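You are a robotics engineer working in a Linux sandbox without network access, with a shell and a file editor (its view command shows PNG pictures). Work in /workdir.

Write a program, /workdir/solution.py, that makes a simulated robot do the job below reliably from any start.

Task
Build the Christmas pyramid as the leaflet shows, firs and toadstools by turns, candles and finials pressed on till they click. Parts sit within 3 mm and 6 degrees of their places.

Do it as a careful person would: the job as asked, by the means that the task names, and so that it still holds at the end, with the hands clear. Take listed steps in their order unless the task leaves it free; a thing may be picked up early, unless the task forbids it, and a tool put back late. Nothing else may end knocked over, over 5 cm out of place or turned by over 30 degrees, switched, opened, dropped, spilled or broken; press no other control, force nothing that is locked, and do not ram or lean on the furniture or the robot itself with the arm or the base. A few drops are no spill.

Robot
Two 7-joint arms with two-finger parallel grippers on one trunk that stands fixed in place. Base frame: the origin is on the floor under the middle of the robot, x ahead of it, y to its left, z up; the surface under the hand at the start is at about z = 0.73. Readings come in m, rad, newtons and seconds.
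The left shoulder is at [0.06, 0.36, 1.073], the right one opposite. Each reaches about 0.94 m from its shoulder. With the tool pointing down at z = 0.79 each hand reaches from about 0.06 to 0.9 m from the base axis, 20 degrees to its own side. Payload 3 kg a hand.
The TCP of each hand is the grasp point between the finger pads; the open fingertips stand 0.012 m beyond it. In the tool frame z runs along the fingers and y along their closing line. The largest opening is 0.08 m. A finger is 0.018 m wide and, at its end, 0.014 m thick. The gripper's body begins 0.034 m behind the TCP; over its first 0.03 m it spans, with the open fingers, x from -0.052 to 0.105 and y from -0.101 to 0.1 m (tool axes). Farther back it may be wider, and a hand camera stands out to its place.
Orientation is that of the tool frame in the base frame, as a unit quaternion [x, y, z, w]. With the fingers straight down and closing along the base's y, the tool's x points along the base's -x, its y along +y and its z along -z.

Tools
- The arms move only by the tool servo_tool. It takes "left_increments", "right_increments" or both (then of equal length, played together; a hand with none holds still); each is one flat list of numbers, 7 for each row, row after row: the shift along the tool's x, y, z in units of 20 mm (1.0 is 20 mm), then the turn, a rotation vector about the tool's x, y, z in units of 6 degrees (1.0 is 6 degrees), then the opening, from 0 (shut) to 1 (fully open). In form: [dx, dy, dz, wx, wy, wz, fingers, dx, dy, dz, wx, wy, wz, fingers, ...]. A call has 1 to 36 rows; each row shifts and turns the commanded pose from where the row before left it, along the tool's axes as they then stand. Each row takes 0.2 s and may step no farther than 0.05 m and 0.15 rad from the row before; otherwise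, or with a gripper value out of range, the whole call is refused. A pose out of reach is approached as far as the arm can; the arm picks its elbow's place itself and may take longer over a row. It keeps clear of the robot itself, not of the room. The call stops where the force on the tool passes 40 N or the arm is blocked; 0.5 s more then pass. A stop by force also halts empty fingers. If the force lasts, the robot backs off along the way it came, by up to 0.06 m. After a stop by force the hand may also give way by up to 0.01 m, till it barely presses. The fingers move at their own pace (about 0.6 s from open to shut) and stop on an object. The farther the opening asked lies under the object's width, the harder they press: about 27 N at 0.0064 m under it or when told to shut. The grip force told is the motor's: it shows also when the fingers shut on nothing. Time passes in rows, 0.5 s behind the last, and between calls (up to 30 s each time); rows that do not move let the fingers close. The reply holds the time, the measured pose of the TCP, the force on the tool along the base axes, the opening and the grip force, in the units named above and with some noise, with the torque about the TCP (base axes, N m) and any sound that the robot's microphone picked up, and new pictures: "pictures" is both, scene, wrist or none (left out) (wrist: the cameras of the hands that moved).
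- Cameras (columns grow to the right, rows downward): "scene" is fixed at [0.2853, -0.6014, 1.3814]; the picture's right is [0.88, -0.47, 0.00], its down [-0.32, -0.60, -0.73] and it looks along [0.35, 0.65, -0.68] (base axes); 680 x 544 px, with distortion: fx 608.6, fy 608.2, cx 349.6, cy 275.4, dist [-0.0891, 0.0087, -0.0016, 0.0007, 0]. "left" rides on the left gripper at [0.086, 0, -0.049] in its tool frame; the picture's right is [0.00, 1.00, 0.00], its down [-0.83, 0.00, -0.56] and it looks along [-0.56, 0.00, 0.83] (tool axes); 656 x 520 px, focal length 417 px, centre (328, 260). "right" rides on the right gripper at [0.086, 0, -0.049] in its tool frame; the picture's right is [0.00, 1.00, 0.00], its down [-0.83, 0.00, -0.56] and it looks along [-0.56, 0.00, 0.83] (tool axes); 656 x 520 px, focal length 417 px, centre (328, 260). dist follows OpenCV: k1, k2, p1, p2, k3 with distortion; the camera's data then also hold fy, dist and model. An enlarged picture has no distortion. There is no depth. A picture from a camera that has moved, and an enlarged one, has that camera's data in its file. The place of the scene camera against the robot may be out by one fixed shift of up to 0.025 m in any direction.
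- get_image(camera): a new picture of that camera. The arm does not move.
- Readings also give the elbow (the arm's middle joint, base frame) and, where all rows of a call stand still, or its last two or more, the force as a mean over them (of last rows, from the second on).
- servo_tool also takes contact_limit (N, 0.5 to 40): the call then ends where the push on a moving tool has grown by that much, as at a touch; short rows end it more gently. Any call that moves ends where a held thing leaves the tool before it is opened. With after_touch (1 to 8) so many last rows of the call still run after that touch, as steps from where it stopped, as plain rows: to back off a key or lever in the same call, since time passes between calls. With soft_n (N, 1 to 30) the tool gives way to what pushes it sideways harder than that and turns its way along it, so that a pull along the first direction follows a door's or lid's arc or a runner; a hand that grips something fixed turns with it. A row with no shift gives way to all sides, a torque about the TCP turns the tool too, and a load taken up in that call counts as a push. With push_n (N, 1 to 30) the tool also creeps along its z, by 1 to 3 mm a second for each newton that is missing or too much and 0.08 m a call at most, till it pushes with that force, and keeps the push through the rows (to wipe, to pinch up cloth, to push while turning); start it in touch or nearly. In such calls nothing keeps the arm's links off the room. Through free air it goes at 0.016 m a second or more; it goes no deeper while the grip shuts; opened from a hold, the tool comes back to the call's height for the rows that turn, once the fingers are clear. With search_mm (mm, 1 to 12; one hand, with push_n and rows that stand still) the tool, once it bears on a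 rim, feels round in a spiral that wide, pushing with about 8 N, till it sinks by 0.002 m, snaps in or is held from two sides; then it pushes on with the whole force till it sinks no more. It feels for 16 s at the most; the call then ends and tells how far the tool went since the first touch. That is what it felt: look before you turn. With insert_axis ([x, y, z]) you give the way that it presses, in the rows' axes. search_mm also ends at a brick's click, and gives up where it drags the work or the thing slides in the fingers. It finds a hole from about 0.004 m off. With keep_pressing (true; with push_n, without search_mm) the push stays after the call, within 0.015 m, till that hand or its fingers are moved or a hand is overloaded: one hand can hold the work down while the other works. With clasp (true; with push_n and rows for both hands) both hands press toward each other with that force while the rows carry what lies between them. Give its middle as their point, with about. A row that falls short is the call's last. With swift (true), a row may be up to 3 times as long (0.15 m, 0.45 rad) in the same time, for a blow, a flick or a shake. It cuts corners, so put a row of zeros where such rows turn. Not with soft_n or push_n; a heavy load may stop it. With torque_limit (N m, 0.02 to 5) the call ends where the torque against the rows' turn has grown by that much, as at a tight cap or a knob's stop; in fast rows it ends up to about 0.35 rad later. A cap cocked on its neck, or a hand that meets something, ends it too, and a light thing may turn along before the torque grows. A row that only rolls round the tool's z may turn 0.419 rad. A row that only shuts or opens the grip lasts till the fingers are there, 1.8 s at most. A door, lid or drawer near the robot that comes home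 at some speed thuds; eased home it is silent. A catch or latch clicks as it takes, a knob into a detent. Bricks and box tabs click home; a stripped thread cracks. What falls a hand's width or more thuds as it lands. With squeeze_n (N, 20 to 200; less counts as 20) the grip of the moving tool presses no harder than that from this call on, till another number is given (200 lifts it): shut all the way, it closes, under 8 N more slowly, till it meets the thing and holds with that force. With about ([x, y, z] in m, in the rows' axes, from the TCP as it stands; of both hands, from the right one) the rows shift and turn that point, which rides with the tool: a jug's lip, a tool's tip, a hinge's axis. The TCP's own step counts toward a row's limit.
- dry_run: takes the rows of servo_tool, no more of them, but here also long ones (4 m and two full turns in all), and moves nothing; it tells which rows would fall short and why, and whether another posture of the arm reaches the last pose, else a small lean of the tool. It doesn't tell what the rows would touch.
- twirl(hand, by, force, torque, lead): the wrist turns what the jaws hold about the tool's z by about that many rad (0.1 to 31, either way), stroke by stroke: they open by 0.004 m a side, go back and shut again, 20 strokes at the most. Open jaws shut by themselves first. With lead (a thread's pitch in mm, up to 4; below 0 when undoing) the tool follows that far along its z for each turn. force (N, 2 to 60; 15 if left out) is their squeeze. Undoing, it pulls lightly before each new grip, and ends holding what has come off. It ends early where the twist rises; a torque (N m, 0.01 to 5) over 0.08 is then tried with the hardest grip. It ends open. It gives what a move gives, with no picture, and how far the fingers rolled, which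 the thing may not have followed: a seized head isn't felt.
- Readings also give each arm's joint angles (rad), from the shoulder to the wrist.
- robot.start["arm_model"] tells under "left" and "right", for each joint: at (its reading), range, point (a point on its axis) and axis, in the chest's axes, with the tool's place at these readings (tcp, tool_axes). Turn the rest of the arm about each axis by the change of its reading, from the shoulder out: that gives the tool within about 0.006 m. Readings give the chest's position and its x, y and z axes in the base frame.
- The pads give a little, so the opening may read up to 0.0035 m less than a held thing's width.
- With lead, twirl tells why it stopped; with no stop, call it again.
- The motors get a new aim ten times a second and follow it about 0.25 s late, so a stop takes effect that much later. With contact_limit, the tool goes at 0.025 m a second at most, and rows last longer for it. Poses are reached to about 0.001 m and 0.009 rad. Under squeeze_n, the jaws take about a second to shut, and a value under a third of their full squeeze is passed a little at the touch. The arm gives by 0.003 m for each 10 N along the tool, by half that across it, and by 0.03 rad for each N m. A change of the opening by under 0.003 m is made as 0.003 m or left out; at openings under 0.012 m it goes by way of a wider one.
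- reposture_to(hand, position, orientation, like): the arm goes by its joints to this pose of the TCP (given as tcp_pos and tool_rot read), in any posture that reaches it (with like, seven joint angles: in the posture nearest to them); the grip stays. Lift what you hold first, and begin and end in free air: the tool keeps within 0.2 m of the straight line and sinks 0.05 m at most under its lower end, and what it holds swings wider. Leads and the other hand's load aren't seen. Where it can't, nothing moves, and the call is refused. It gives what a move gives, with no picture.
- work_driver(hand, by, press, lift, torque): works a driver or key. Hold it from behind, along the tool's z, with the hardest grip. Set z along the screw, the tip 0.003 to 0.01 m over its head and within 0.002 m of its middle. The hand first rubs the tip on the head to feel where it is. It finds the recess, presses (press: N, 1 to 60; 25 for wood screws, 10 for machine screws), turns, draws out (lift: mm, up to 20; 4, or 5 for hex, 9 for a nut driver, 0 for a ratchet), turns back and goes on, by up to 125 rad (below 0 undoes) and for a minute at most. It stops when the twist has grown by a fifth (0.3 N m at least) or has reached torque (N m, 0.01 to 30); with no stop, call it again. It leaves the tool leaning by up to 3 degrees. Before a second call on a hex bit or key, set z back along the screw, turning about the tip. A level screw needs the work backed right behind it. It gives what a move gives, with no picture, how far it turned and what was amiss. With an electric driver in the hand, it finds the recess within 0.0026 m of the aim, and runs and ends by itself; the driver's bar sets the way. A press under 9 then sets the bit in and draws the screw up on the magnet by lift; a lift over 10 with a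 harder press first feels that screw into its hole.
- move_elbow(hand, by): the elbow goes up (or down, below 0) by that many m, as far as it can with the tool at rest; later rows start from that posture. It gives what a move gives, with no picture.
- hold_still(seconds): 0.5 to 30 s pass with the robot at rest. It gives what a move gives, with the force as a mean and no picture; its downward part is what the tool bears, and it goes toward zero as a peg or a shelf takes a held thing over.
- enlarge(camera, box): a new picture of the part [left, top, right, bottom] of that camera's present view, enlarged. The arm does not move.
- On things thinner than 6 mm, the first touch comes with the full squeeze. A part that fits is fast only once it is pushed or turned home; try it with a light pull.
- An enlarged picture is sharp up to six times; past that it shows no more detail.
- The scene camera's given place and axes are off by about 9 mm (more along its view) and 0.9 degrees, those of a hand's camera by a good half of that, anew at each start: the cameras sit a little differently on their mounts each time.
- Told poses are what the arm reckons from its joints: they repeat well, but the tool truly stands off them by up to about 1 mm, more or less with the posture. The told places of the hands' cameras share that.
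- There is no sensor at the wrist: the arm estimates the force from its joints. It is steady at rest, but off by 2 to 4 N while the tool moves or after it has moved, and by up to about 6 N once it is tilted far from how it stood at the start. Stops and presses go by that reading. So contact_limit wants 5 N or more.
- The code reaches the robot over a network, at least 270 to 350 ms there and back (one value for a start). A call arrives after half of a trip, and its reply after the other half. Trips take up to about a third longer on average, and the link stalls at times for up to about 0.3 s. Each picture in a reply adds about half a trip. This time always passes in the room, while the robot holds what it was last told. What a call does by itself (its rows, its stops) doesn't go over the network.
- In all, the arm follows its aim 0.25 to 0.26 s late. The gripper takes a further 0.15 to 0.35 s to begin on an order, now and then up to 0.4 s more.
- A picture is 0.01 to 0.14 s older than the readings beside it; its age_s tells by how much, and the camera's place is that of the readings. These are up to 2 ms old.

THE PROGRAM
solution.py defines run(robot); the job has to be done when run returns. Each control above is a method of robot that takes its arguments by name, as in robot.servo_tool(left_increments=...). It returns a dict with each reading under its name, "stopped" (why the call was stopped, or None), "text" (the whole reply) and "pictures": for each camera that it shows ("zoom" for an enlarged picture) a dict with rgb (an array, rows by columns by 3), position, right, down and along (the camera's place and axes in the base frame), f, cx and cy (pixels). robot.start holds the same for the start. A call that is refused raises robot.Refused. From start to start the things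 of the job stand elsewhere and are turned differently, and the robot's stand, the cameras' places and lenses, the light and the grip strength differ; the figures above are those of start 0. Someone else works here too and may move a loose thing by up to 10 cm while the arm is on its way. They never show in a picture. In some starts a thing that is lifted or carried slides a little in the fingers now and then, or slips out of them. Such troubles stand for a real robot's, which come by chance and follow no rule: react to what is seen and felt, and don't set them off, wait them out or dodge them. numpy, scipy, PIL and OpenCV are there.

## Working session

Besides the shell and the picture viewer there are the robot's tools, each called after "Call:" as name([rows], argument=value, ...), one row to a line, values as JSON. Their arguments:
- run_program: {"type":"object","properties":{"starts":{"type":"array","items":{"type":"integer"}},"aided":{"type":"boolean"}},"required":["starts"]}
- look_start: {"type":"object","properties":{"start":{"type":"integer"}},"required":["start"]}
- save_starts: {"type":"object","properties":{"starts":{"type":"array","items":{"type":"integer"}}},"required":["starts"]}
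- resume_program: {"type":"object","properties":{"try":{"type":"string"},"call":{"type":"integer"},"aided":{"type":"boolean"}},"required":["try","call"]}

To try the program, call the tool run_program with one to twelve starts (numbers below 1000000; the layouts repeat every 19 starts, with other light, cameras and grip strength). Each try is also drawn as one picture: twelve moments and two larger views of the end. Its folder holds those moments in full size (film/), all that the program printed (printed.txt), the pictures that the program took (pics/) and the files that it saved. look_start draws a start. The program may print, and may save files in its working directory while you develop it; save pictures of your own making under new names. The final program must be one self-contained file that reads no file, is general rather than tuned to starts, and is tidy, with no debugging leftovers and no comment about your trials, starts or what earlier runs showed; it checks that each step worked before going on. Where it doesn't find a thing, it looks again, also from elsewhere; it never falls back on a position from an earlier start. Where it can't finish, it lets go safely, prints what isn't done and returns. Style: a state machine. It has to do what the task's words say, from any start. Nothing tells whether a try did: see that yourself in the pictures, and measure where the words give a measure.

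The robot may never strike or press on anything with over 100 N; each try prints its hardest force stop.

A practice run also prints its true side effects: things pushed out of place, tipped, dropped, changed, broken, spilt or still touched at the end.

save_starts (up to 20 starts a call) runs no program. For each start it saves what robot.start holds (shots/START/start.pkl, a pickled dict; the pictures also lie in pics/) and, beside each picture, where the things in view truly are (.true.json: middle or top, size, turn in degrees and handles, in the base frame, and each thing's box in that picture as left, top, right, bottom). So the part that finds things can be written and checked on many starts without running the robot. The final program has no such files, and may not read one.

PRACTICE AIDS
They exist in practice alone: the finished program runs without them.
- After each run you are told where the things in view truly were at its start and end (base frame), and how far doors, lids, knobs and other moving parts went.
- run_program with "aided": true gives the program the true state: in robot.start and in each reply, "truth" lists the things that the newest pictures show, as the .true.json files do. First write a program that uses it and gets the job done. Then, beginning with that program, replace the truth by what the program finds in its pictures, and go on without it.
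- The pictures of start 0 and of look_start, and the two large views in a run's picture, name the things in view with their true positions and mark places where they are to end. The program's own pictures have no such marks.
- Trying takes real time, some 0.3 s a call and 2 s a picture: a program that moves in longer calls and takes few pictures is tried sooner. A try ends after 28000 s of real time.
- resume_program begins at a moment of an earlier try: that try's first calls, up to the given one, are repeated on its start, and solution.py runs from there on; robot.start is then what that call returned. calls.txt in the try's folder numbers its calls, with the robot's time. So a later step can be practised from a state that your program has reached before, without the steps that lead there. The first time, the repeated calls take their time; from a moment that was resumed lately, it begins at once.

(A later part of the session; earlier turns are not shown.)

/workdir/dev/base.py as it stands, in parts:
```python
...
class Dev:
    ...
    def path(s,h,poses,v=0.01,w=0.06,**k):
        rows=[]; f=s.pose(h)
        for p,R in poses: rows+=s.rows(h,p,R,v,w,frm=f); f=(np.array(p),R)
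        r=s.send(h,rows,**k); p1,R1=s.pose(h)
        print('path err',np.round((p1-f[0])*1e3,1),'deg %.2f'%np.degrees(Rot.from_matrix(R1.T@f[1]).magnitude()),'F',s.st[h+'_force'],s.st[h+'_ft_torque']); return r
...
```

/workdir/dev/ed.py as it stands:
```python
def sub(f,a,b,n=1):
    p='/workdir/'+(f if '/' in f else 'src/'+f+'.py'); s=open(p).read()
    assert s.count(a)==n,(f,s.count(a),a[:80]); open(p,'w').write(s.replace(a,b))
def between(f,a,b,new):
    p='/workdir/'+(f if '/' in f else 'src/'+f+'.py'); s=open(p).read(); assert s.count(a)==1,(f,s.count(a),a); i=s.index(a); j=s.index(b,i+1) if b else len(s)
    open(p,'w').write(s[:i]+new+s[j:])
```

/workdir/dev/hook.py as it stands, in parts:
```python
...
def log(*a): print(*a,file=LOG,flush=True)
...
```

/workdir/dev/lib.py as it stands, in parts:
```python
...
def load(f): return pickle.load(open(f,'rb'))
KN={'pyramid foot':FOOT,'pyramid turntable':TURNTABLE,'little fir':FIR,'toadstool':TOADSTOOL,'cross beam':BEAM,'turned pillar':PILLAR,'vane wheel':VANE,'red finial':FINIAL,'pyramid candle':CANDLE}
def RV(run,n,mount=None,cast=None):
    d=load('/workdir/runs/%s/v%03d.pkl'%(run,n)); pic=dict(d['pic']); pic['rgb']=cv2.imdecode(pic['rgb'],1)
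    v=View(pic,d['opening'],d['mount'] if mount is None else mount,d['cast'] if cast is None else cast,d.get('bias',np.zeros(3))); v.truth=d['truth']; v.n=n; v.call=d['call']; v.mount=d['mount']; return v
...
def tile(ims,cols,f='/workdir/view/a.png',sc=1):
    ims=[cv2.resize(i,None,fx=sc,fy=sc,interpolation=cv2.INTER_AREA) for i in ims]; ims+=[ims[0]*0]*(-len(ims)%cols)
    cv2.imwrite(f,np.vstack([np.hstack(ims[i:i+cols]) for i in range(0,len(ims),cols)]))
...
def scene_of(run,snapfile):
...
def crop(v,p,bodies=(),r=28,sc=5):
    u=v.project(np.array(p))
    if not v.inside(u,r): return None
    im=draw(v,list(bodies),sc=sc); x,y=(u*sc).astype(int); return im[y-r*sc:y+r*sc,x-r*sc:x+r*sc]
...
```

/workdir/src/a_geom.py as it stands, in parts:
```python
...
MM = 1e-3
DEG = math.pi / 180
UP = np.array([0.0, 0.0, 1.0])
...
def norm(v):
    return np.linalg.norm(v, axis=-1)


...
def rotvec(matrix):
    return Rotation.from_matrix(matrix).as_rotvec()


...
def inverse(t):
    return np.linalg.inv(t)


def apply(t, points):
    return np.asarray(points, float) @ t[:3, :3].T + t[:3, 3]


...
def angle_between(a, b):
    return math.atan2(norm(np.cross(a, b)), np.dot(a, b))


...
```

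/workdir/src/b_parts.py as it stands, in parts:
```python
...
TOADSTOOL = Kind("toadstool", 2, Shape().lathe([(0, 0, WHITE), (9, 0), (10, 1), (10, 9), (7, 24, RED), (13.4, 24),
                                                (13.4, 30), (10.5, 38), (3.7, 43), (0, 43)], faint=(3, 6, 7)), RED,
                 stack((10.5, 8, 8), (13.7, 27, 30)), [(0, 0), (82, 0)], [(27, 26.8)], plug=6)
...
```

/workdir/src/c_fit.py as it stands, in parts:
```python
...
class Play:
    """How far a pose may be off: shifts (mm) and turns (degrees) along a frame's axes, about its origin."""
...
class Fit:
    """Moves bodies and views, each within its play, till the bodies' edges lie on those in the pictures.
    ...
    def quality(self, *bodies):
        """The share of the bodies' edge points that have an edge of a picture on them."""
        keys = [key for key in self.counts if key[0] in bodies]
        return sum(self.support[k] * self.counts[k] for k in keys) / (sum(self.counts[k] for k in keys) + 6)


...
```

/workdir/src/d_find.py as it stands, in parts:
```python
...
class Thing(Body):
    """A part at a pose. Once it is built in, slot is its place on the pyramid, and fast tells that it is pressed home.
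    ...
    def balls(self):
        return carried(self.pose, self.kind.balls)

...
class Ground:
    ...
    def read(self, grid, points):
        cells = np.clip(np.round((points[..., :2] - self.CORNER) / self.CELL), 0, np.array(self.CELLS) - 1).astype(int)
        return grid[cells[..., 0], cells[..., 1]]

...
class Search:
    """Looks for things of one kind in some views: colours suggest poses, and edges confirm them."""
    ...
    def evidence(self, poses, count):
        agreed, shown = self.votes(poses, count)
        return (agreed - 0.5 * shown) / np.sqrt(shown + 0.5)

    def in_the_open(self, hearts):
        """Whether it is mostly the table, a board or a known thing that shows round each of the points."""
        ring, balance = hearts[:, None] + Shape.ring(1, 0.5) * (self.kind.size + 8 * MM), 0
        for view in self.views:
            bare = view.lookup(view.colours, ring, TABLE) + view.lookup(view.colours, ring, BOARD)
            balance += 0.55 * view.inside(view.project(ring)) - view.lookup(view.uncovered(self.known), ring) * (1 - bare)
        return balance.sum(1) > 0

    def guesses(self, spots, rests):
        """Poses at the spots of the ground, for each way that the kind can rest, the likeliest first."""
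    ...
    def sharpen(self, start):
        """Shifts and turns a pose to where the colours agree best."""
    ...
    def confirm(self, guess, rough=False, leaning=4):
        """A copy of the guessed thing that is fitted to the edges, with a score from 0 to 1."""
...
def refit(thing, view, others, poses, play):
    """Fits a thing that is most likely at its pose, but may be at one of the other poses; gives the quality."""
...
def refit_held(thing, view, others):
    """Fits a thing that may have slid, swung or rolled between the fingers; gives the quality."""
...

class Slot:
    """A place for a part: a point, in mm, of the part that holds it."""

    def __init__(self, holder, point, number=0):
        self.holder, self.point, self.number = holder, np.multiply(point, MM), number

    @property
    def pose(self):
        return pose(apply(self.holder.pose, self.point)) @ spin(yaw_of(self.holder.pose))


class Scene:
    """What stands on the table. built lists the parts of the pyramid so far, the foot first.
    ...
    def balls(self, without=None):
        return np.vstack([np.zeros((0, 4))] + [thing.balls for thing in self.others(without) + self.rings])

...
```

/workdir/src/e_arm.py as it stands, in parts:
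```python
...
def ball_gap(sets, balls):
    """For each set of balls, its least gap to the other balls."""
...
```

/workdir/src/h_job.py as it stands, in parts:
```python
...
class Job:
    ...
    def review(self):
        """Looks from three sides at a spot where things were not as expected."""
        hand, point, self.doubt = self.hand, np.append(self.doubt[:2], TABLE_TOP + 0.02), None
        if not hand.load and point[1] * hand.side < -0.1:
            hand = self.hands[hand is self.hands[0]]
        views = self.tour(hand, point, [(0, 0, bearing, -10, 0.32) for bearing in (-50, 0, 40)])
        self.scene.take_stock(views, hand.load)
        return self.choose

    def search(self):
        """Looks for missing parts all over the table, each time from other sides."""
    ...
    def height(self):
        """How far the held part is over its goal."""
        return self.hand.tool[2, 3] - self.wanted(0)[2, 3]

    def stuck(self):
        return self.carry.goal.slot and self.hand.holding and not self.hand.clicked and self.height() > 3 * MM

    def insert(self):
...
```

View /workdir/view/a.png

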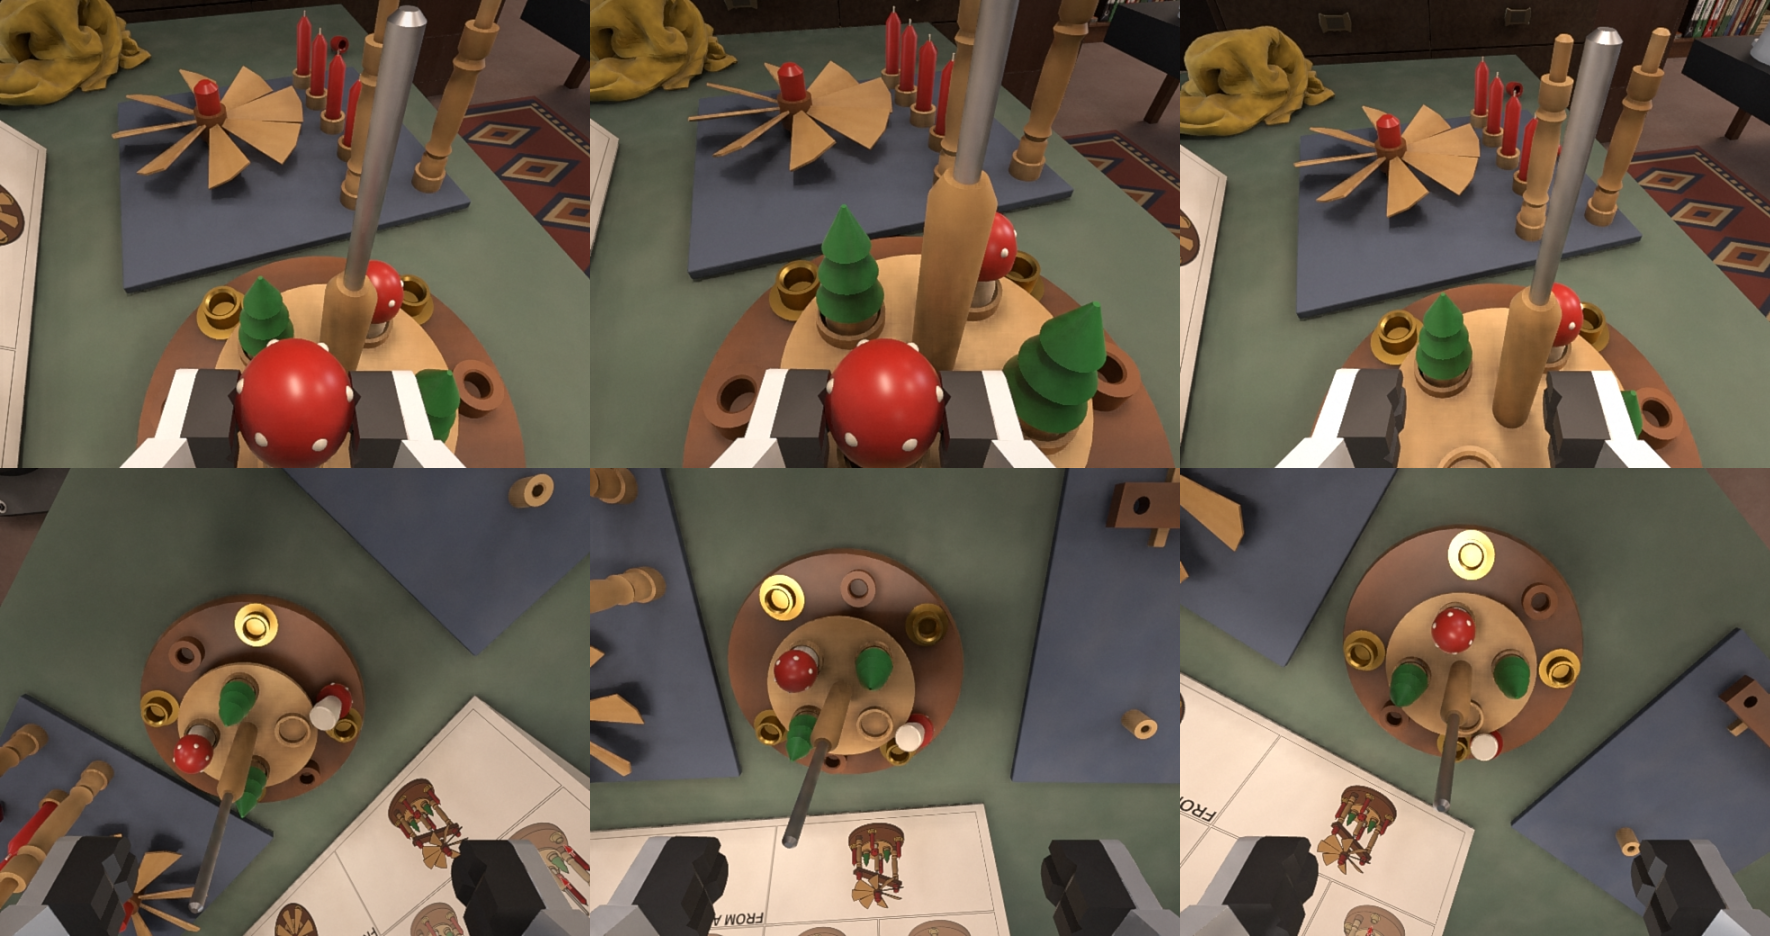

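```bash
cd /workdir && sed -n 262,300p src/d_find.py; sed -n 150,300p src/c_fit.py
```

```text
def refit(thing, view, others, poses, play):
    """Fits a thing that is most likely at its pose, but may be at one of the other poses; gives the quality."""
    if thing.kind.period:
        poses = np.vstack([poses, thing.pose @ spun(np.arange(-45, 46, 3) * DEG)])
    scores = edge_scores(thing, [view], poses, others, blur=2)
    ends = poses[:, :3, :3] @ (thing.shape.corners[[0, -1]]).T + poses[:, :3, 3:]
    starts, tried = [thing.pose], []
    for _ in range(2):
        best = np.argmax(scores)
        starts.append(poses[best])
        scores[np.abs(ends - ends[best]).max((1, 2)) < 4 * MM] = -1
    for bonus, thing.pose in zip((0.04, 0, 0), starts):
        quality = Fit([(thing, view)], [([thing], play)], others, 2.5 * MM).quality(thing)
        tried.append((quality + bonus, quality, thing.pose))
    _, quality, thing.pose = max(tried, key=lambda item: item[0])
    return quality


def nudged(grid):
    """Poses for a grid of shifts (mm) and turns (degrees), with an axis for each of the six."""
    rows = grid.reshape(6, -1).T
    poses = np.tile(np.eye(4), (len(rows), 1, 1))
    poses[:, :3, :3], poses[:, :3, 3] = turn(rows[:, 3:] * DEG), rows[:, :3] * MM
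    return poses


def refit_held(thing, view, others):
    """Fits a thing that may have slid, swung or rolled between the fingers; gives the quality."""
    swings = nudged(np.mgrid[-12:13:2, :1, -12:13:2, :1, -20:21:4, :1])
    rolls = nudged(np.mgrid[-4:5:2, :1, -4:5:2, -7:8:7, -8:9:4, -7:8:7])
    slides, quality = nudged(np.mgrid[:1, :1, -46:47:2, :1, :1, :1]), 0
    for lean in (0.7, 2, 2):
        grasp = inverse(view.tool) @ thing.pose
        poses = view.tool @ np.vstack([swings @ grasp, rolls @ grasp, grasp @ slides])
        before, quality = quality, refit(thing, view, others, poses, Play(view.tool, (1.2, 0.4, 1.2), (lean, 3, lean)))
        if quality > 0.75 or quality < before + 0.02:
            break
    """The body's edge points that the view shows: in its own frame, with their normals in the picture."""
    local, tangents, outs, rims = body.shape.edges(apply(inverse(body.pose), view.eye))
    points = apply(body.pose, local)
    pixels = view.project(points)
    keep = np.flatnonzero(view.inside(pixels))
    keep = keep[::max(1, len(keep) // (2 * most))]
    lifted = points[keep] + outs[keep] @ body.pose[:3, :3].T * 0.15 * MM
    screens = [body] + [b for b in others if b is not body] + view.screens * (not body.shape.see_through)
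    keep = keep[unhidden(lifted, view.eye, screens)]
    along = view.project(points[keep] + tangents[keep] @ body.pose[:3, :3].T * 0.1 * MM) - pixels[keep]
    length = np.cumsum(norm(along) / 0.1 * 0.8)
    if len(keep):
        pick = np.diff(np.r_[-1, length // max(2.5, length[-1] / most)]) > 0
        keep, along = keep[pick], along[pick]
    return local[keep], unit(along[:, ::-1] * (1, -1)), rims[keep]


def edge_scores(body, views, poses, others=(), blur=1.5):
    """How well the pictures' edges agree with each of the poses, which lie near the body's."""
    total, count = np.zeros(len(poses)), 0
    for view in views:
        local, n, _ = visible_edges(body, view, others, most=150)
        if len(local):
            pixels = view.project(local @ np.swapaxes(poses[:, :3, :3], 1, 2) + poses[:, None, :3, 3])
            doubled = np.column_stack([n[:, 0] ** 2 - n[:, 1] ** 2, 2 * n[:, 0] * n[:, 1]])
            total += np.sum(np.sum(view.read(view.grain(blur), pixels) * doubled, 2) * view.inside(pixels, 0), 1)
            count += len(local)
    return total / max(count, 1)


class Play:
    """How far a pose may be off: shifts (mm) and turns (degrees) along a frame's axes, about its origin."""

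    def __init__(self, frame, shifts, turns):
        self.pivot = frame[:3, 3].copy()
        self.basis = np.zeros((6, 6))
        self.basis[:3, :3] = frame[:3, :3] * np.multiply(shifts, MM)
        self.basis[3:, 3:] = frame[:3, :3] * np.multiply(turns, DEG)

    def motion(self, amounts):
        twist = self.basis @ amounts
        rot = turn(twist[3:])
        return pose(self.pivot - rot @ self.pivot + twist[:3], rot)

    def effect(self, points, gradients):
        return np.hstack([gradients, np.cross(points - self.pivot, gradients)]) @ self.basis


class Fit:
    """Moves bodies and views, each within its play, till the bodies' edges lie on those in the pictures.

    plays pairs a list of bodies or views that move as one with their Play. A play of views with
    local set acts in each camera's own frame: that is the camera's seat on its mount.
    """

    def __init__(self, pairs, plays, others=(), reach=4 * MM, local=None):
        self.pairs, self.plays, self.local = pairs, plays, local
        self.amounts = np.zeros((len(plays), 6))
        self.first = {item: item.pose for items, _ in plays for item in items}
        self.others = list(dict.fromkeys(list(others) + [body for body, _ in pairs]))
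        self.support, self.counts = {}, {}
        for share in (1, 0.35, 0):
            self.descend([self.observe(body, view, reach * share) for body, view in pairs])

    def observe(self, body, view, reach):
        local, normals, _ = visible_edges(body, view, self.others)
        points = apply(body.pose, local)
        self.counts[body, view], self.support[body, view] = len(local), 0.0
        if len(local) < 4:
            return None
        pixels = view.project(points)
        width = int(np.clip(reach * view.f / np.median(norm(points - view.eye)), 4, 40))
        return (body, view, local, normals, pixels, width) + view.profiles(pixels, normals, width)

    def descend(self, found):
        for share in (1, 0.7, 0.5, 0.35, 0.25, 0.18):
            matrix, vector = np.eye(self.amounts.size), -self.amounts.ravel()
            for body, view, local, normals, first, width, places, worth in filter(None, found):
                points = apply(body.pose, local)
                pixels = view.project(points)
                miss = places - np.sum((pixels - first) * normals, 1)[:, None]
                spread = max(0.9, width * share / 2)
                odds = worth * np.exp(-0.5 * (miss / spread) ** 2)
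                mass = odds.sum(1)
                weight = mass / (mass + 0.15)
                self.support[body, view] = float(np.mean(np.max((np.abs(miss) < 1.3) * worth, 1) > 0.15))
                depth = (points - view.eye) @ view.pose[:3, 2]
                lean = -np.sum(normals * (pixels - view.centre), 1)
                gradients = np.column_stack([normals * view.f, lean]) / depth[:, None] @ view.pose[:3, :3].T
                rows = np.hstack([self.effect(k, body, view, points, gradients) for k in range(len(self.plays))])
                weight *= min(1.0, 60 / len(local)) / (0.3 + 0.2 * spread) ** 2
                matrix += rows.T @ (rows * weight[:, None])
                vector += rows.T @ (weight * np.sum(odds * miss, 1) / (mass + 1e-9))
            self.covariance = np.linalg.inv(matrix)
            self.amounts += (self.covariance @ vector).reshape(-1, 6)
            self.place()

    def effect(self, k, body, view, points, gradients):
        items, play = self.plays[k]
        if (body in items) == (view in items):
            return np.zeros((len(points), 6))
        if body in items:
            return play.effect(points, gradients)
        if play is self.local:
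            return -play.effect(apply(inverse(view.pose), points), gradients @ view.pose[:3, :3])
        return -play.effect(points, gradients)

    def place(self):
        for item, first in self.first.items():
            item.pose = first
        for (items, play), amounts in zip(self.plays, self.amounts):
            motion = play.motion(amounts)
            for item in items:
                item.pose = item.pose @ motion if play is self.local else motion @ item.pose

    def quality(self, *bodies):
        """The share of the bodies' edge points that have an edge of a picture on them."""
        keys = [key for key in self.counts if key[0] in bodies]
        return sum(self.support[k] * self.counts[k] for k in keys) / (sum(self.counts[k] for k in keys) + 6)


@functools.lru_cache(maxsize=None)
def finger_shape(opening):
    """The fingers in the tool's frame, with the edges of their pads that the hand's camera sees."""
    shape, front = Shape(), (1, 0, 0)
    for side in (-1, 1):
        def at(y):
            return side * (opening / 2 + y)

        shape.line((8.75, at(1), -6), (8.75, at(8), -6), front, -UP)
        shape.line((-8.75, at(1), -5.9), (-8.75, at(7.5), -5.9), (-1, 0, 0), -UP)
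        shape.line((8.75, at(8.54), -5), (8.75, at(8.54), 7), front, front)
        shape.line((8.75, at(13.4), -5), (8.75, at(13.3), 7), front, (0, side, 0))
        shape.line((7, at(2), 10.28), (7, at(12), 10.28), front, UP)
        for outline in ([(0, -6), (13.8, -6), (13.8, 10), (0, 10)], [(14, -34), (28, -34), (15, -6), (7, -6)]):
            shape.prism([(at(y), z) for y, z in outline][::side], -8.75, 8.75,
                        frame=pose(rot=np.eye(3)[[2, 0, 1]]), edged=False)
    return shape


def seat(views, mount):
    for view in views:
        view.pose = view.told @ mount
    return mount


def seat_by_fingers(views):
    """Finds roughly how one camera sits on its mount, from the dark pads and bright backs of the fingers."""
    pairs = [(Body(view.fingers.shape.bare(), view.tool), view) for view in views]
    steps, scores, results = np.mgrid[-12:13, -12:13, -24:25:2].reshape(3, -1).T * MM, 0, []
    seat(views, np.eye(4))
```

```bash
cd /workdir && cat > dev/t59.py <<'E'
import re,glob,sys
for f in sorted(glob.glob('/workdir/runs/*/log.txt')):
    run=f.split('/')[-2]
    if run<sys.argv[1]: continue
    L=open(f).read().split('\n'); plan=None
    for i,l in enumerate(L):
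        if l.startswith('  plan'): plan=l
        if l.startswith('INSERT') and plan and re.match(r'  plan (%s)'%sys.argv[2],plan) and 'slot' in plan:
            j=i+1
            while j<len(L) and L[j].startswith(' '): j+=1
            hs=[x.split()[1] for x in L[i:j] if x.startswith('    height')]
            st=any('stopped' in x for x in L[i:j])
            k=j
            while k<len(L) and not L[k].startswith(('CHOOSE','AIM')): k+=1
            tr=[x for x in L[j:k] if 'TROUBLE' in x]
            rf=[x for x in L[max(0,i-5):i] if 'refit' in x]
            if st or tr or 'up' in plan.split(): print(run,plan.split()[1],re.search(r'tilts \S+ \S+',plan).group(0),'h',hs[-1:],'STOP'*st,rf and re.search(r'err.*tilt \S+',rf[-1]+' err tilt x').group(0)[:40],tr and tr[0][10:60], L[j][:7])
E
python3 dev/t59.py 012 'fir|toadstool'
```

```text
012_start22 fir tilts 22/75 up h ['-1.0']  err [-0.2 -0.6 -1.5] tilt 0/0 z0 64 err  [] RELEASE
012_start22 toadstool tilts 15/15 up h ['-0.9']  err [-0.  -1.2 -0.8] tilt 0/0 z0 63 err  [] RELEASE
012_start31 toadstool tilts 30/30 low h ['-0.7'] STOP err [-0.1 -1.1  1.4] tilt 1/1 z0 61 err  [] RELEASE
012_start31 fir tilts 30/30 up h ['-1.1']  err [-0.7 -0.5 -0.9] tilt 0/0 z0 62 err  [] RELEASE
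014_start20 fir tilts 23/75 up h ['-1.7']  err [-0.4  0.9 -2. ] tilt 0/0 z0 63 err  [] RELEASE
014_start26 fir tilts 30/30 low h ['4.8'] STOP err [ 0.3 -0.6  1.2] tilt 0/0 z0 61 err  [] AIM t=2
014_start26 toadstool tilts 37/45 low h ['2.8'] STOP err [ 0.6 -0.3  1. ] tilt 0/0 z0 62 err  [] RELEASE
016_start38 toadstool tilts 30/30 low h ['2.9'] STOP err [ 0.9 -0.1  0.5] tilt 0/0 z0 62 err  [] RELEASE
016_start40 fir tilts 23/75 up h ['11.6'] STOP err [-3.3  1.7  8.2] tilt 1/24 z0 50 err [] AIM t=2
016_start40 fir tilts 23/75 up h ['6.5'] STOP err [-4.   1.4  6.6] tilt 0/26 z0 50 err [] AIM t=2
016_start47 toadstool tilts 6/75 up h ['-1.3']  err [ 0.8 -0.  -1.1] tilt 0/1 z0 62 err  [] RELEASE
018_start48 toadstool tilts 7/75 up h ['-1.0']  err [-0.4  0.9 -2. ] tilt 0/0 z0 63 err  [] RELEASE
018_start49 fir tilts 30/30 up h ['-1.1']  err [ 0.8 -0.3 -0.7] tilt 0/0 z0 63 err  [] RELEASE
018_start49 toadstool tilts 7/75 up h ['-0.9']  err [ 0.8 -0.1 -0.6] tilt 1/3 z0 61 err  the toadstool is not home: 8.0 mm and 5.2 degrees  RELEASE
018_start52 fir tilts 23/75 up h ['-0.9']  err [ 0.8  0.2 -1.4] tilt 0/0 z0 63 err  the fir is not home: 4.1 mm and 2.3 degrees off RELEASE
018_start52 toadstool tilts 15/15 up h ['-1.0']  err [ 0.8 -0.2 -0.9] tilt 0/0 z0 63 err  [] RELEASE
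018_start55 fir tilts 23/75 up h ['-1.2']  err [-0.7 -0.6 -1. ] tilt 0/0 z0 63 err  [] RELEASE
018_start56 fir tilts 21/75 up h ['-1.3']  err [ 0.7 -1.3 -0.5] tilt 0/0 z0 63 err  the fir is not home: 3.5 mm and 2.1 degrees off RELEASE
019_start57 toadstool tilts 15/15 up h ['-1.0']  err [-0.2 -2.4  0.2] tilt 0/0 z0 63 err  [] RELEASE
019_start59 fir tilts 23/75 up h ['-1.6']  err [-0.5  0.3 -1.9] tilt 0/0 z0 62 err  [] RELEASE
019_start67 toadstool tilts 7/75 up h ['-1.1']  err [ 0.4  0.3 -1.5] tilt 0/0 z0 62 err  [] RELEASE
021_start101 fir tilts 15/15 up h ['-0.9']  err [ 0.8 -1.1 -0.1] tilt 0/0 z0 62 err  [] RELEASE
021_start104 toadstool tilts 6/75 up h ['2.6'] STOP err [ 0.9  0.4 -0.7] tilt 1/5 z0 62 err  the toadstool is not home: 0.7 mm and 17.7 degrees RELEASE
```

```bash
cd /workdir && cat > dev/t60.py <<'E'
import re,glob,sys,collections
S=collections.defaultdict(list)
for f in sorted(glob.glob('/workdir/runs/*/log.txt')):
    run=f.split('/')[-2]
    if run<sys.argv[1]: continue
    L=open(f).read().split('\n'); plan=None
    for i,l in enumerate(L):
        if l.startswith('  plan'): plan=l
        if l.startswith('AIM') and plan and 'slot' in plan:
            j=i+1; r=None
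            while j<len(L) and L[j].startswith(' ') and 'sight' not in L[j]:
                if 'refit' in L[j]: r=L[j]
                j+=1
            m=r and re.search(r'tilt (\d+)/(\d+)',r)
            if not m: continue
            a,b=map(int,m.groups()); k=plan.split()[1]; S[k,re.search(r'tilts \d+/(\d+ \S+)',plan).group(1)].append((a,b))
            if abs(a-b)>=3 or b>=3: print(run,k,re.search(r'tilts \S+ \S+',plan).group(0),r[9:].split('z0')[0])
for k in sorted(S): print(k,len(S[k]),end='; ')
E
python3 dev/t60.py 012
```

```text
016_start40 fir tilts 23/75 up  v43 q 0.50 [ 1.9  0.3 -3.4] [-0.1 20.4  0. ] err [-6.6  1.2  3.7] tilt 20/7 
016_start40 fir tilts 23/75 up  v46 q 0.45 [-2.8  0.1  1.1] [-0.7 -1.1 -0.9] err [-4.3  1.2  5.3] tilt 2/27 
016_start40 fir tilts 23/75 up  v48 q 0.45 [ 1.2 -0.3 -0.9] [1.2 0.3 1.2] err [-3.8  1.4  5.2] tilt 2/23 
016_start40 finial tilts 43/45 low  v113 q 0.87 [ 1.2 -0.4  1.3] [-2.2  0.8  2.5] err [-1.8  2.7  0.6] tilt 4/3 
016_start42 candle tilts 45/45 low  v74 q 0.81 [ 1.9 -0.1  0.6] [-0.2 -4.3  0.1] err [-0.4 -0.5 -0.1] tilt 4/0 
018_start52 toadstool tilts 30/30 low  v35 q 0.85 [-2.1 -0.2  1.8] [-0.1  2.6  0.2] err [-2.1  1.6 -0.1] tilt 3/0 
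018_start54 fir tilts 30/30 low  v41 q 0.80 [ 0.6  0.4 -0.2] [ 2.1 -3.1 -1.1] err [1.9 0.8 1.3] tilt 4/3 
018_start56 candle tilts 15/15 low  v67 q 0.92 [-0.7 -0.1  4.4] [ 0.6 -2.6 -0.1] err [ 1.3 -2.7 -1.3] tilt 3/0 
018_start56 candle tilts 30/30 low  v78 q 0.69 [ 2.1  0.2 -0.9] [ 0.2 -2.8 -0. ] err [-0.3 -1.3 -0.1] tilt 6/0 
018_start56 candle tilts 15/15 low  v83 q 0.92 [ 0.4 -0.1  3.4] [ 0.2 -3.5 -0. ] err [-0.8 -2.8 -1.7] tilt 4/0 
019_start59 finial tilts 45/45 low  v84 q 0.88 [-0.7  0.5  2.5] [2.1 2.7 4.5] err [-1.4  1.1  1. ] tilt 3/3 
019_start63 fir tilts 30/30 low  v39 q 0.90 [-0.  -0.1  0.3] [-0.4 -2.5  0.2] err [1.4 1.3 0.3] tilt 3/0 
021_start104 turntable tilts 10/0 low  v35 q 0.85 [-4.2  0.  -1.2] [0.3 3.5 2.1] err [ 1.2 -0.3  0.2] tilt 4/3 
021_start104 toadstool tilts 6/75 up  v53 q 0.89 [-0.3  0.1  0.3] [ 0.1 -5.5  0.3] err [ 0.5  0.5 -0.2] tilt 6/0 
('beam', '0 low') 1; ('beam', '15 low') 7; ('beam', '15 up') 15; ('beam', '16 up') 1; ('candle', '15 low') 73; ('candle', '15 up') 3; ('candle', '30 low') 13; ('candle', '30 up') 10; ('candle', '45 low') 2; ('finial', '0 low') 3; ('finial', '45 low') 4; ('finial', '75 low') 7; ('finial', '75 up') 8; ('finial', '90 low') 4; ('finial', '90 up') 20; ('fir', '15 up') 1; ('fir', '30 low') 41; ('fir', '30 up') 2; ('fir', '60 low') 3; ('fir', '75 up') 9; ('pillar', '0 low') 37; ('pillar', '15 low') 10; ('toadstool', '15 up') 3; ('toadstool', '30 low') 36; ('toadstool', '45 low') 3; ('toadstool', '60 low') 6; ('toadstool', '75 up') 5; ('turntable', '0 low') 16; ('turntable', '15 low') 9; ('vane', '0 low') 19; ('vane', '0 up') 22; ('vane', '1 low') 9; ('vane', '1 up') 2; ('vane', '15 low') 6; ('vane', '30 low') 2; 
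```

```bash
cd /workdir && cat > dev/t61.py <<'E'
exec(open('/workdir/dev/lib.py').read())
import re,os
# in-hand fits of all first aims: error of the plug end against truth
def true_pose(kind,t,near):
    return t
rows=[]
for run in sorted(os.listdir('/workdir/runs')):
    if run<sys.argv[1] or not os.path.exists('/workdir/runs/%s/ground.pkl'%run) or not os.path.exists('/workdir/runs/%s/log.txt'%run): continue
    L=open('/workdir/runs/%s/log.txt'%run).read().split('\n'); prev=None
    for i,l in enumerate(L):
        if re.match('[A-Z]',l):
            if l.startswith('AIM') and prev=='CONVEY':
                call=int(l.split()[3]); m=[re.search(r'refit v(\d+)',x) for x in L[i+1:i+4]]; m=[x for x in m if x]
                if m and os.path.exists('/workdir/runs/%s/s%03d_aim.pkl'%(run,call)): rows.append((run,call,int(m[0].group(1))))
            prev=l.split()[0]
cases=[]
for run,call,n in rows:
    sc,S=scene_of(run,'s%03d_aim'%call); j,m,c,g,l,w,jw=S['hands'][S['hand']]
    if l is None or sc.things[l].kind.name.split()[0] not in sys.argv[2].split(','): continue
    v=RV(run,n)
    if not v.truth: continue
    cases.append((run,call,n))
pickle.dump(cases,open('/tmp/held_cases.pkl','wb')); print(len(cases))
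E
export OMP_NUM_THREADS=1 OPENBLAS_NUM_THREADS=1; time python3 dev/t61.py 012 fir,toadstool,candle,finial; python3 -c "
exec(open('/workdir/dev/lib.py').read())
v=RV('021_start104',53); print([t for t in v.truth if 'toad' in t['name']])"; cat runs/021_start104/calls.txt | head -5; grep -h "slid\|slip" runs/*/printed.txt | head
```

```text
252
[{'name': 'toadstool', 'centre': [0.704, 0.064, 0.802], 'size': [0.027, 0.027, 0.043], 'yaw': 106.0, 'tilt': 2, 'foot_top_z': [0.78, 0.825]}, {'name': 'toadstool', 'centre': [0.753, 0.115, 0.856], 'size': [0.027, 0.027, 0.043], 'yaw': 41.0, 'tilt': 0, 'foot_top_z': [0.835, 0.878]}]
1 3.3 s reposture_to
2 5.2 s reposture_to
3 5.6 s get_image
4 8.6 s reposture_to
5 8.9 s get_image
real	0m24.603s
user	0m20.971s
sys	0m2.244s
```

```bash
cd /workdir && cat > dev/t62.py <<'E'
exec(open('/workdir/dev/lib.py').read())
import os
if not os.path.exists('/tmp/held_data.pkl'):
    D=[]
    for run,call,n in load('/tmp/held_cases.pkl'):
        sc,S=scene_of(run,'s%03d_aim'%call); j,m,c,g,l,w,jw=S['hands'][S['hand']]
        D.append((run,call,n,l,g,[(t.kind.name,t.pose) for t in sc.things]))
    pickle.dump(D,open('/tmp/held_data.pkl','wb'))
K={k.name:k for k in Scene.KINDS}
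part=int(sys.argv[1]); out=[]
for run,call,n,l,g,T in load('/tmp/held_data.pkl')[part::2]:
    things=[Thing(K[a],p) for a,p in T]; t=things[l]; v=RV(run,n); oth=[x for x in things if x is not t]
    p0=v.tool@g; c=apply(p0,t.kind.middle); x=min([x for x in v.truth if KN.get(x['name']) is t.kind],key=lambda x:norm(c-x['centre']))
    res=[]
    for sw in (3,1.5,0.7,0.01):
        t.pose=p0; q=Fit([(t,v)],[([t],Play(v.tool,(1.2,0.4,1.2),(0.7,sw,0.7)))],oth,2.5*MM).quality(t)
        res.append((q,rotvec((inverse(v.tool)@t.pose@inverse(p0)@v.tool)[:3,:3])[1]/DEG,angle_between(UP,t.pose[:3,2])/DEG))
    t.pose=p0; q=refit_held(t,v,oth)
    res.append((q,rotvec((inverse(v.tool)@t.pose@inverse(p0)@v.tool)[:3,:3])[1]/DEG,angle_between(UP,t.pose[:3,2])/DEG))
    out.append((run,n,t.kind.name,x['tilt'],res))
pickle.dump(out,open('/tmp/held_out%d.pkl'%part,'wb'))
E
export OMP_NUM_THREADS=1 OPENBLAS_NUM_THREADS=1; python3 dev/t62.py 0 & sleep 45; python3 dev/t62.py 1; wait
python3 - <<'E'
import pickle,numpy as np
O=sum([pickle.load(open('/tmp/held_out%d.pkl'%i,'rb')) for i in (0,1)],[])
for k in ('fir','toadstool','candle','finial'):
    A=np.array([[r[2]-t for r in res] for _,_,kk,t,res in O if kk==k and t<6]); print(k,len(A),'rms tilt err',np.sqrt((A**2).mean(0)).round(2),'max',np.abs(A).max(0).round(1))
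for run,n,k,t,res in O:
    if t>=2 or abs(res[-1][2]-t)>2.5: print(run,n,k,t,' | '.join('%.2f %.1f %.0f'%r for r in res))
E
```

```text
fir 52 rms tilt err [0.78 0.68 0.52 0.27 0.78] max [2.6 2.6 1.7 0.8 2.6]
toadstool 53 rms tilt err [0.53 0.51 0.4  0.4  1.03] max [2.3 2.2 0.8 1.7 6. ]
candle 92 rms tilt err [1.33 1.04 0.67 0.35 1.43] max [4.3 2.6 1.3 0.6 6.1]
finial 44 rms tilt err [0.53 0.53 0.5  0.55 0.53] max [1.2 1.2 1.2 1.2 1.2]
014_start20 91 finial 89 0.89 1.3 89 | 0.89 1.2 89 | 0.88 1.0 89 | 0.90 0.0 90 | 0.89 1.3 89
014_start26 91 finial 91 0.88 1.6 91 | 0.88 0.0 91 | 0.88 0.0 91 | 0.88 0.0 91 | 0.88 1.6 91
016_start40 43 fir 7 0.46 1.5 2 | 0.45 1.5 2 | 0.45 1.5 2 | 0.45 0.0 2 | 0.90 1.1 7
016_start40 70 toadstool 79 0.91 -3.0 79 | 0.91 -3.0 79 | 0.91 -2.9 79 | 0.62 -0.0 82 | 0.91 -3.0 79
018_start54 41 fir 3 0.80 -3.1 4 | 0.80 -2.1 3 | 0.84 -1.4 3 | 0.83 -0.0 2 | 0.80 -3.1 4
018_start56 83 candle 0 0.92 -3.5 4 | 0.90 -2.6 3 | 0.93 -0.9 1 | 0.92 0.0 0 | 0.92 -3.5 4
019_start59 45 toadstool 2 0.96 1.6 1 | 0.96 1.6 1 | 0.96 1.5 1 | 0.89 0.0 0 | 0.96 1.6 1
019_start59 84 finial 3 0.71 -2.6 3 | 0.68 -2.4 2 | 0.71 -2.4 2 | 0.51 0.0 4 | 0.88 2.7 3
019_start72 27 finial 90 0.87 -3.6 90 | 0.88 -0.6 91 | 0.87 -0.0 90 | 0.87 -0.0 90 | 0.87 -3.6 90
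012_start31 82 finial 91 0.91 4.0 91 | 0.91 0.7 91 | 0.91 -0.0 91 | 0.91 -0.0 91 | 0.91 4.0 91
014_start26 50 toadstool 82 0.95 -0.3 82 | 0.95 -0.3 82 | 0.95 -0.3 82 | 0.95 -0.0 82 | 0.95 -0.3 82
014_start27 45 toadstool 83 0.93 0.2 83 | 0.93 0.2 83 | 0.93 0.2 83 | 0.91 0.0 82 | 0.93 0.2 83
016_start40 49 fir 22 0.45 -0.1 0 | 0.43 -0.2 0 | 0.43 -0.1 0 | 0.44 -0.0 0 | 0.43 -0.5 1
016_start40 113 finial 3 0.87 0.8 4 | 0.87 0.8 4 | 0.88 0.7 4 | 0.91 0.0 4 | 0.87 0.8 4
016_start42 74 candle 0 0.81 -4.3 4 | 0.81 -1.8 2 | 0.82 0.0 0 | 0.84 0.0 0 | 0.81 -4.3 4
016_start43 90 finial 92 0.88 -4.4 92 | 0.86 0.3 92 | 0.86 -0.0 92 | 0.86 -0.0 92 | 0.88 -4.4 92
018_start52 35 toadstool 0 0.80 -0.5 1 | 0.80 -0.3 0 | 0.79 -0.4 1 | 0.78 -0.0 0 | 0.85 2.6 3
018_start56 67 candle 0 0.92 -2.6 3 | 0.94 -0.2 1 | 0.94 -0.2 1 | 0.94 -0.0 0 | 0.92 -2.6 3
018_start56 78 candle 0 0.70 -3.3 3 | 0.70 -1.8 2 | 0.73 -0.8 1 | 0.72 -0.0 1 | 0.69 -6.1 6
019_start63 39 fir 0 0.90 -2.5 3 | 0.90 -2.5 3 | 0.90 -1.6 2 | 0.87 -0.0 0 | 0.90 -2.5 3
019_start67 27 finial 89 0.90 2.5 90 | 0.92 0.0 90 | 0.92 0.0 90 | 0.92 0.0 90 | 0.90 2.5 90
021_start104 53 toadstool 0 0.84 1.0 1 | 0.84 0.8 0 | 0.85 0.1 0 | 0.85 0.0 0 | 0.89 -5.5 6
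```

```bash
cd /workdir && export OMP_NUM_THREADS=1 OPENBLAS_NUM_THREADS=1 && cp -r src /tmp/src_old && python3 - <<'E'
exec(open('dev/ed.py').read())
sub('d_find','''        tried.append((quality + bonus, quality, thing.pose))
''','''        tipped = min(angle_between(starts[0][:3, 2], thing.pose[:3, 2]), 5 * DEG)
        tried.append((quality + bonus - 0.8 * tipped, quality, thing.pose))
''')
sub('d_find','''    for lean in (0.7, 2, 2):
''','''    for leans in ((0.7, 1, 0.7), (2, 3, 2), (2, 3, 2)):
''')
sub('d_find','''Play(view.tool, (1.2, 0.4, 1.2), (lean, 3, lean)))''','''Play(view.tool, (1.2, 0.4, 1.2), leans))''')
E
python3 dev/t61.py 012 fir,toadstool,candle,finial,turntable,pillar,beam,vane; rm /tmp/held_data.pkl
cat > dev/t62.py <<'E'
exec(open('/workdir/dev/lib.py').read())
import os,re
new=refit_held
src=open('/tmp/src_old/d_find.py').read(); G=dict(globals()); exec(src[src.index('def refit('):src.index('class Slot')],G); old=G['refit_held']
K={k.name:k for k in Scene.KINDS}
part=int(sys.argv[1]); out=[]
for run,call,n in load('/tmp/held_cases.pkl')[part::2]:
    S=load('/workdir/runs/%s/s%03d_aim.pkl'%(run,call)); j,m,c,g,l,w,jw=S['hands'][S['hand']]
    things=[Thing(K[a],p) for a,p,_,_ in S['things']]; t=things[l]; v=RV(run,n); oth=[x for x in things if x is not t]
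    p0=v.tool@g; c=apply(p0,t.kind.middle); xs=[x for x in v.truth if KN.get(x['name']) is t.kind]
    if not xs: continue
    x=min(xs,key=lambda x:norm(c-x['centre'])); res=[]
    for f in (old,new):
        t.pose=p0; q=f(t,v,oth)
        res.append((q,norm(apply(t.pose,t.kind.middle)-x['centre'])*1e3,angle_between(UP,t.pose[:3,2])/DEG))
    out.append((run,n,t.kind.name,x['tilt'],res))
pickle.dump(out,open('/tmp/held_out%d.pkl'%part,'wb'))
E
python3 dev/t62.py 0 & python3 dev/t62.py 1; wait
cat > dev/t63.py <<'E'
import pickle,numpy as np
O=sum([pickle.load(open('/tmp/held_out%d.pkl'%i,'rb')) for i in (0,1)],[])
for k in sorted({o[2] for o in O}):
    A=np.array([[r[2]-t for r in res]+[r[1] for r in res]+[r[0] for r in res] for _,_,kk,t,res in O if kk==k]); print(k,len(A),'rms tilt, pos, q',np.sqrt((A**2).mean(0)).round(2),'max',np.abs(A).max(0).round(1)[:4])
for run,n,k,t,res in O:
    if max(abs(r[2]-t) for r in res)>2.5 or abs(res[0][0]-res[1][0])>0.06: print(run,n,k,t,' | '.join('%.2f %.1f %.0f'%r for r in res))
E
python3 dev/t63.py
```

```text
369
beam 25 rms tilt, pos, q [0.34 0.34 1.39 1.39 0.95 0.95] max [0.7 0.7 2.4 2.4]
candle 92 rms tilt, pos, q [1.43 0.89 1.69 1.62 0.91 0.91] max [6.1 3.3 3.5 3.3]
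finial 50 rms tilt, pos, q [0.52 0.5  1.92 1.96 0.91 0.91] max [1.2 1.2 3.4 3.4]
fir 54 rms tilt, pos, q [2.99 3.02 1.78 1.81 0.87 0.87] max [21.3 21.7  6.1  6.1]
pillar 47 rms tilt, pos, q [0.5  0.49 1.72 1.71 0.89 0.89] max [1.  1.  2.5 2.5]
toadstool 56 rms tilt, pos, q [1.   0.5  1.69 1.65 0.89 0.89] max [6.  2.3 3.5 3.4]
turntable 25 rms tilt, pos, q [0.24 0.24 1.5  1.5  0.87 0.87] max [0.5 0.5 2.  2. ]
vane wheel 20 rms tilt, pos, q [0.5  0.5  1.86 1.87 0.65 0.65] max [0.9 0.9 3.1 3.2]
016_start40 49 fir 22 0.43 6.1 1 | 0.44 6.1 0
018_start52 35 toadstool 0 0.85 2.7 3 | 0.80 0.7 1
018_start56 83 candle 0 0.92 3.4 4 | 0.92 2.9 1
019_start63 39 fir 0 0.90 1.9 3 | 0.90 1.9 3
021_start104 53 toadstool 0 0.89 0.7 6 | 0.85 0.6 0
016_start42 74 candle 0 0.81 0.6 4 | 0.79 0.8 1
018_start56 67 candle 0 0.92 3.3 3 | 0.93 2.9 1
018_start56 78 candle 0 0.69 1.3 6 | 0.70 0.2 3
```

```bash
cd /workdir && export OMP_NUM_THREADS=1 OPENBLAS_NUM_THREADS=1 && python3 - <<'E'
exec(open('dev/ed.py').read())
sub('h_job','''        return self.carry.goal.slot and self.hand.holding and not self.hand.clicked and self.height() > 3 * MM
''','''        hand = self.hand
        return self.carry.goal.slot and hand.holding and not hand.clicked and self.height() > hand.load.kind.plug / 4
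''') if 0 else None
sub('h_job','''        return self.carry.goal.slot and self.hand.holding and not self.hand.clicked and self.height() > 3 * MM
''','''        hand, slack = self.hand, min(3 * MM, self.hand.load.kind.plug / 4)
        return self.carry.goal.slot and hand.holding and not hand.clicked and self.height() > slack
''')
E
cat > dev/t64.py <<'E'
exec(open('/workdir/dev/lib.py').read())
run='021_start104'; sc,S=scene_of(run,'s132_search'); views=[RV(run,n) for n in range(59,69)]
tr=np.array([0.766,0.147,0.775])
kind=TOADSTOOL; search=Search(kind,views,sc.things)
leans=[(tilt*DEG,0) for tilt in (20,40,60,75,120,150,180)]
spots=sc.spots(search,tr,0.03)
print(len(spots),np.unique(spots[:,2]))
print('open',search.in_the_open(tr[None]))
P=search.guesses(spots,kind.rests+leans); print(len(P))
for p in P[:5]: print(apply(p,kind.middle)*1e3,angle_between(UP,p[:3,2])/DEG,search.evidence(p[None],70))
for p in P[:3]:
    t=search.confirm(Thing(kind,search.sharpen(p)),rough=True); print(t.score,apply(t.pose,kind.middle)*1e3,angle_between(UP,t.pose[:3,2])/DEG,[ball_gap(t.balls[None],o.balls)[0]*1e3 for o in sc.built])
tile([c for c in [crop(v,tr,[t] if len(P) else []) for v in views] if c is not None],5)
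E
python3 dev/t64.py
```

```text
966 [0.7 0.8 0.8]
open [ True]
1500
[765.  145.  775.5] 180.0 [-0.1]
[762.5 142.5 775.5] 180.0 [-0.1]
[765.  145.  775.5] 180.0 [-0.1]
[772.  142.9 766.9] 82.0 [-0.1]
[765.  145.  775.5] 180.0 [-0.2]
0.4779674320465488 [766.1 145.6 776.2] 157.01957091717043 [np.float64(1.2084211132367233), np.float64(-1.878081334791835), np.float64(100.0), np.float64(100.0), np.float64(100.0)]
0.3213043247513669 [765.9 146.  776.6] 156.5716982717127 [np.float64(1.6501257213389666), np.float64(-1.561553198172449), np.float64(100.0), np.float64(100.0), np.float64(100.0)]
0.48956804583199953 [765.6 145.9 777.6] 156.0831296433213 [np.float64(2.5651822487045424), np.float64(-1.1819277601966236), np.float64(100.0), np.float64(100.0), np.float64(100.0)]
```

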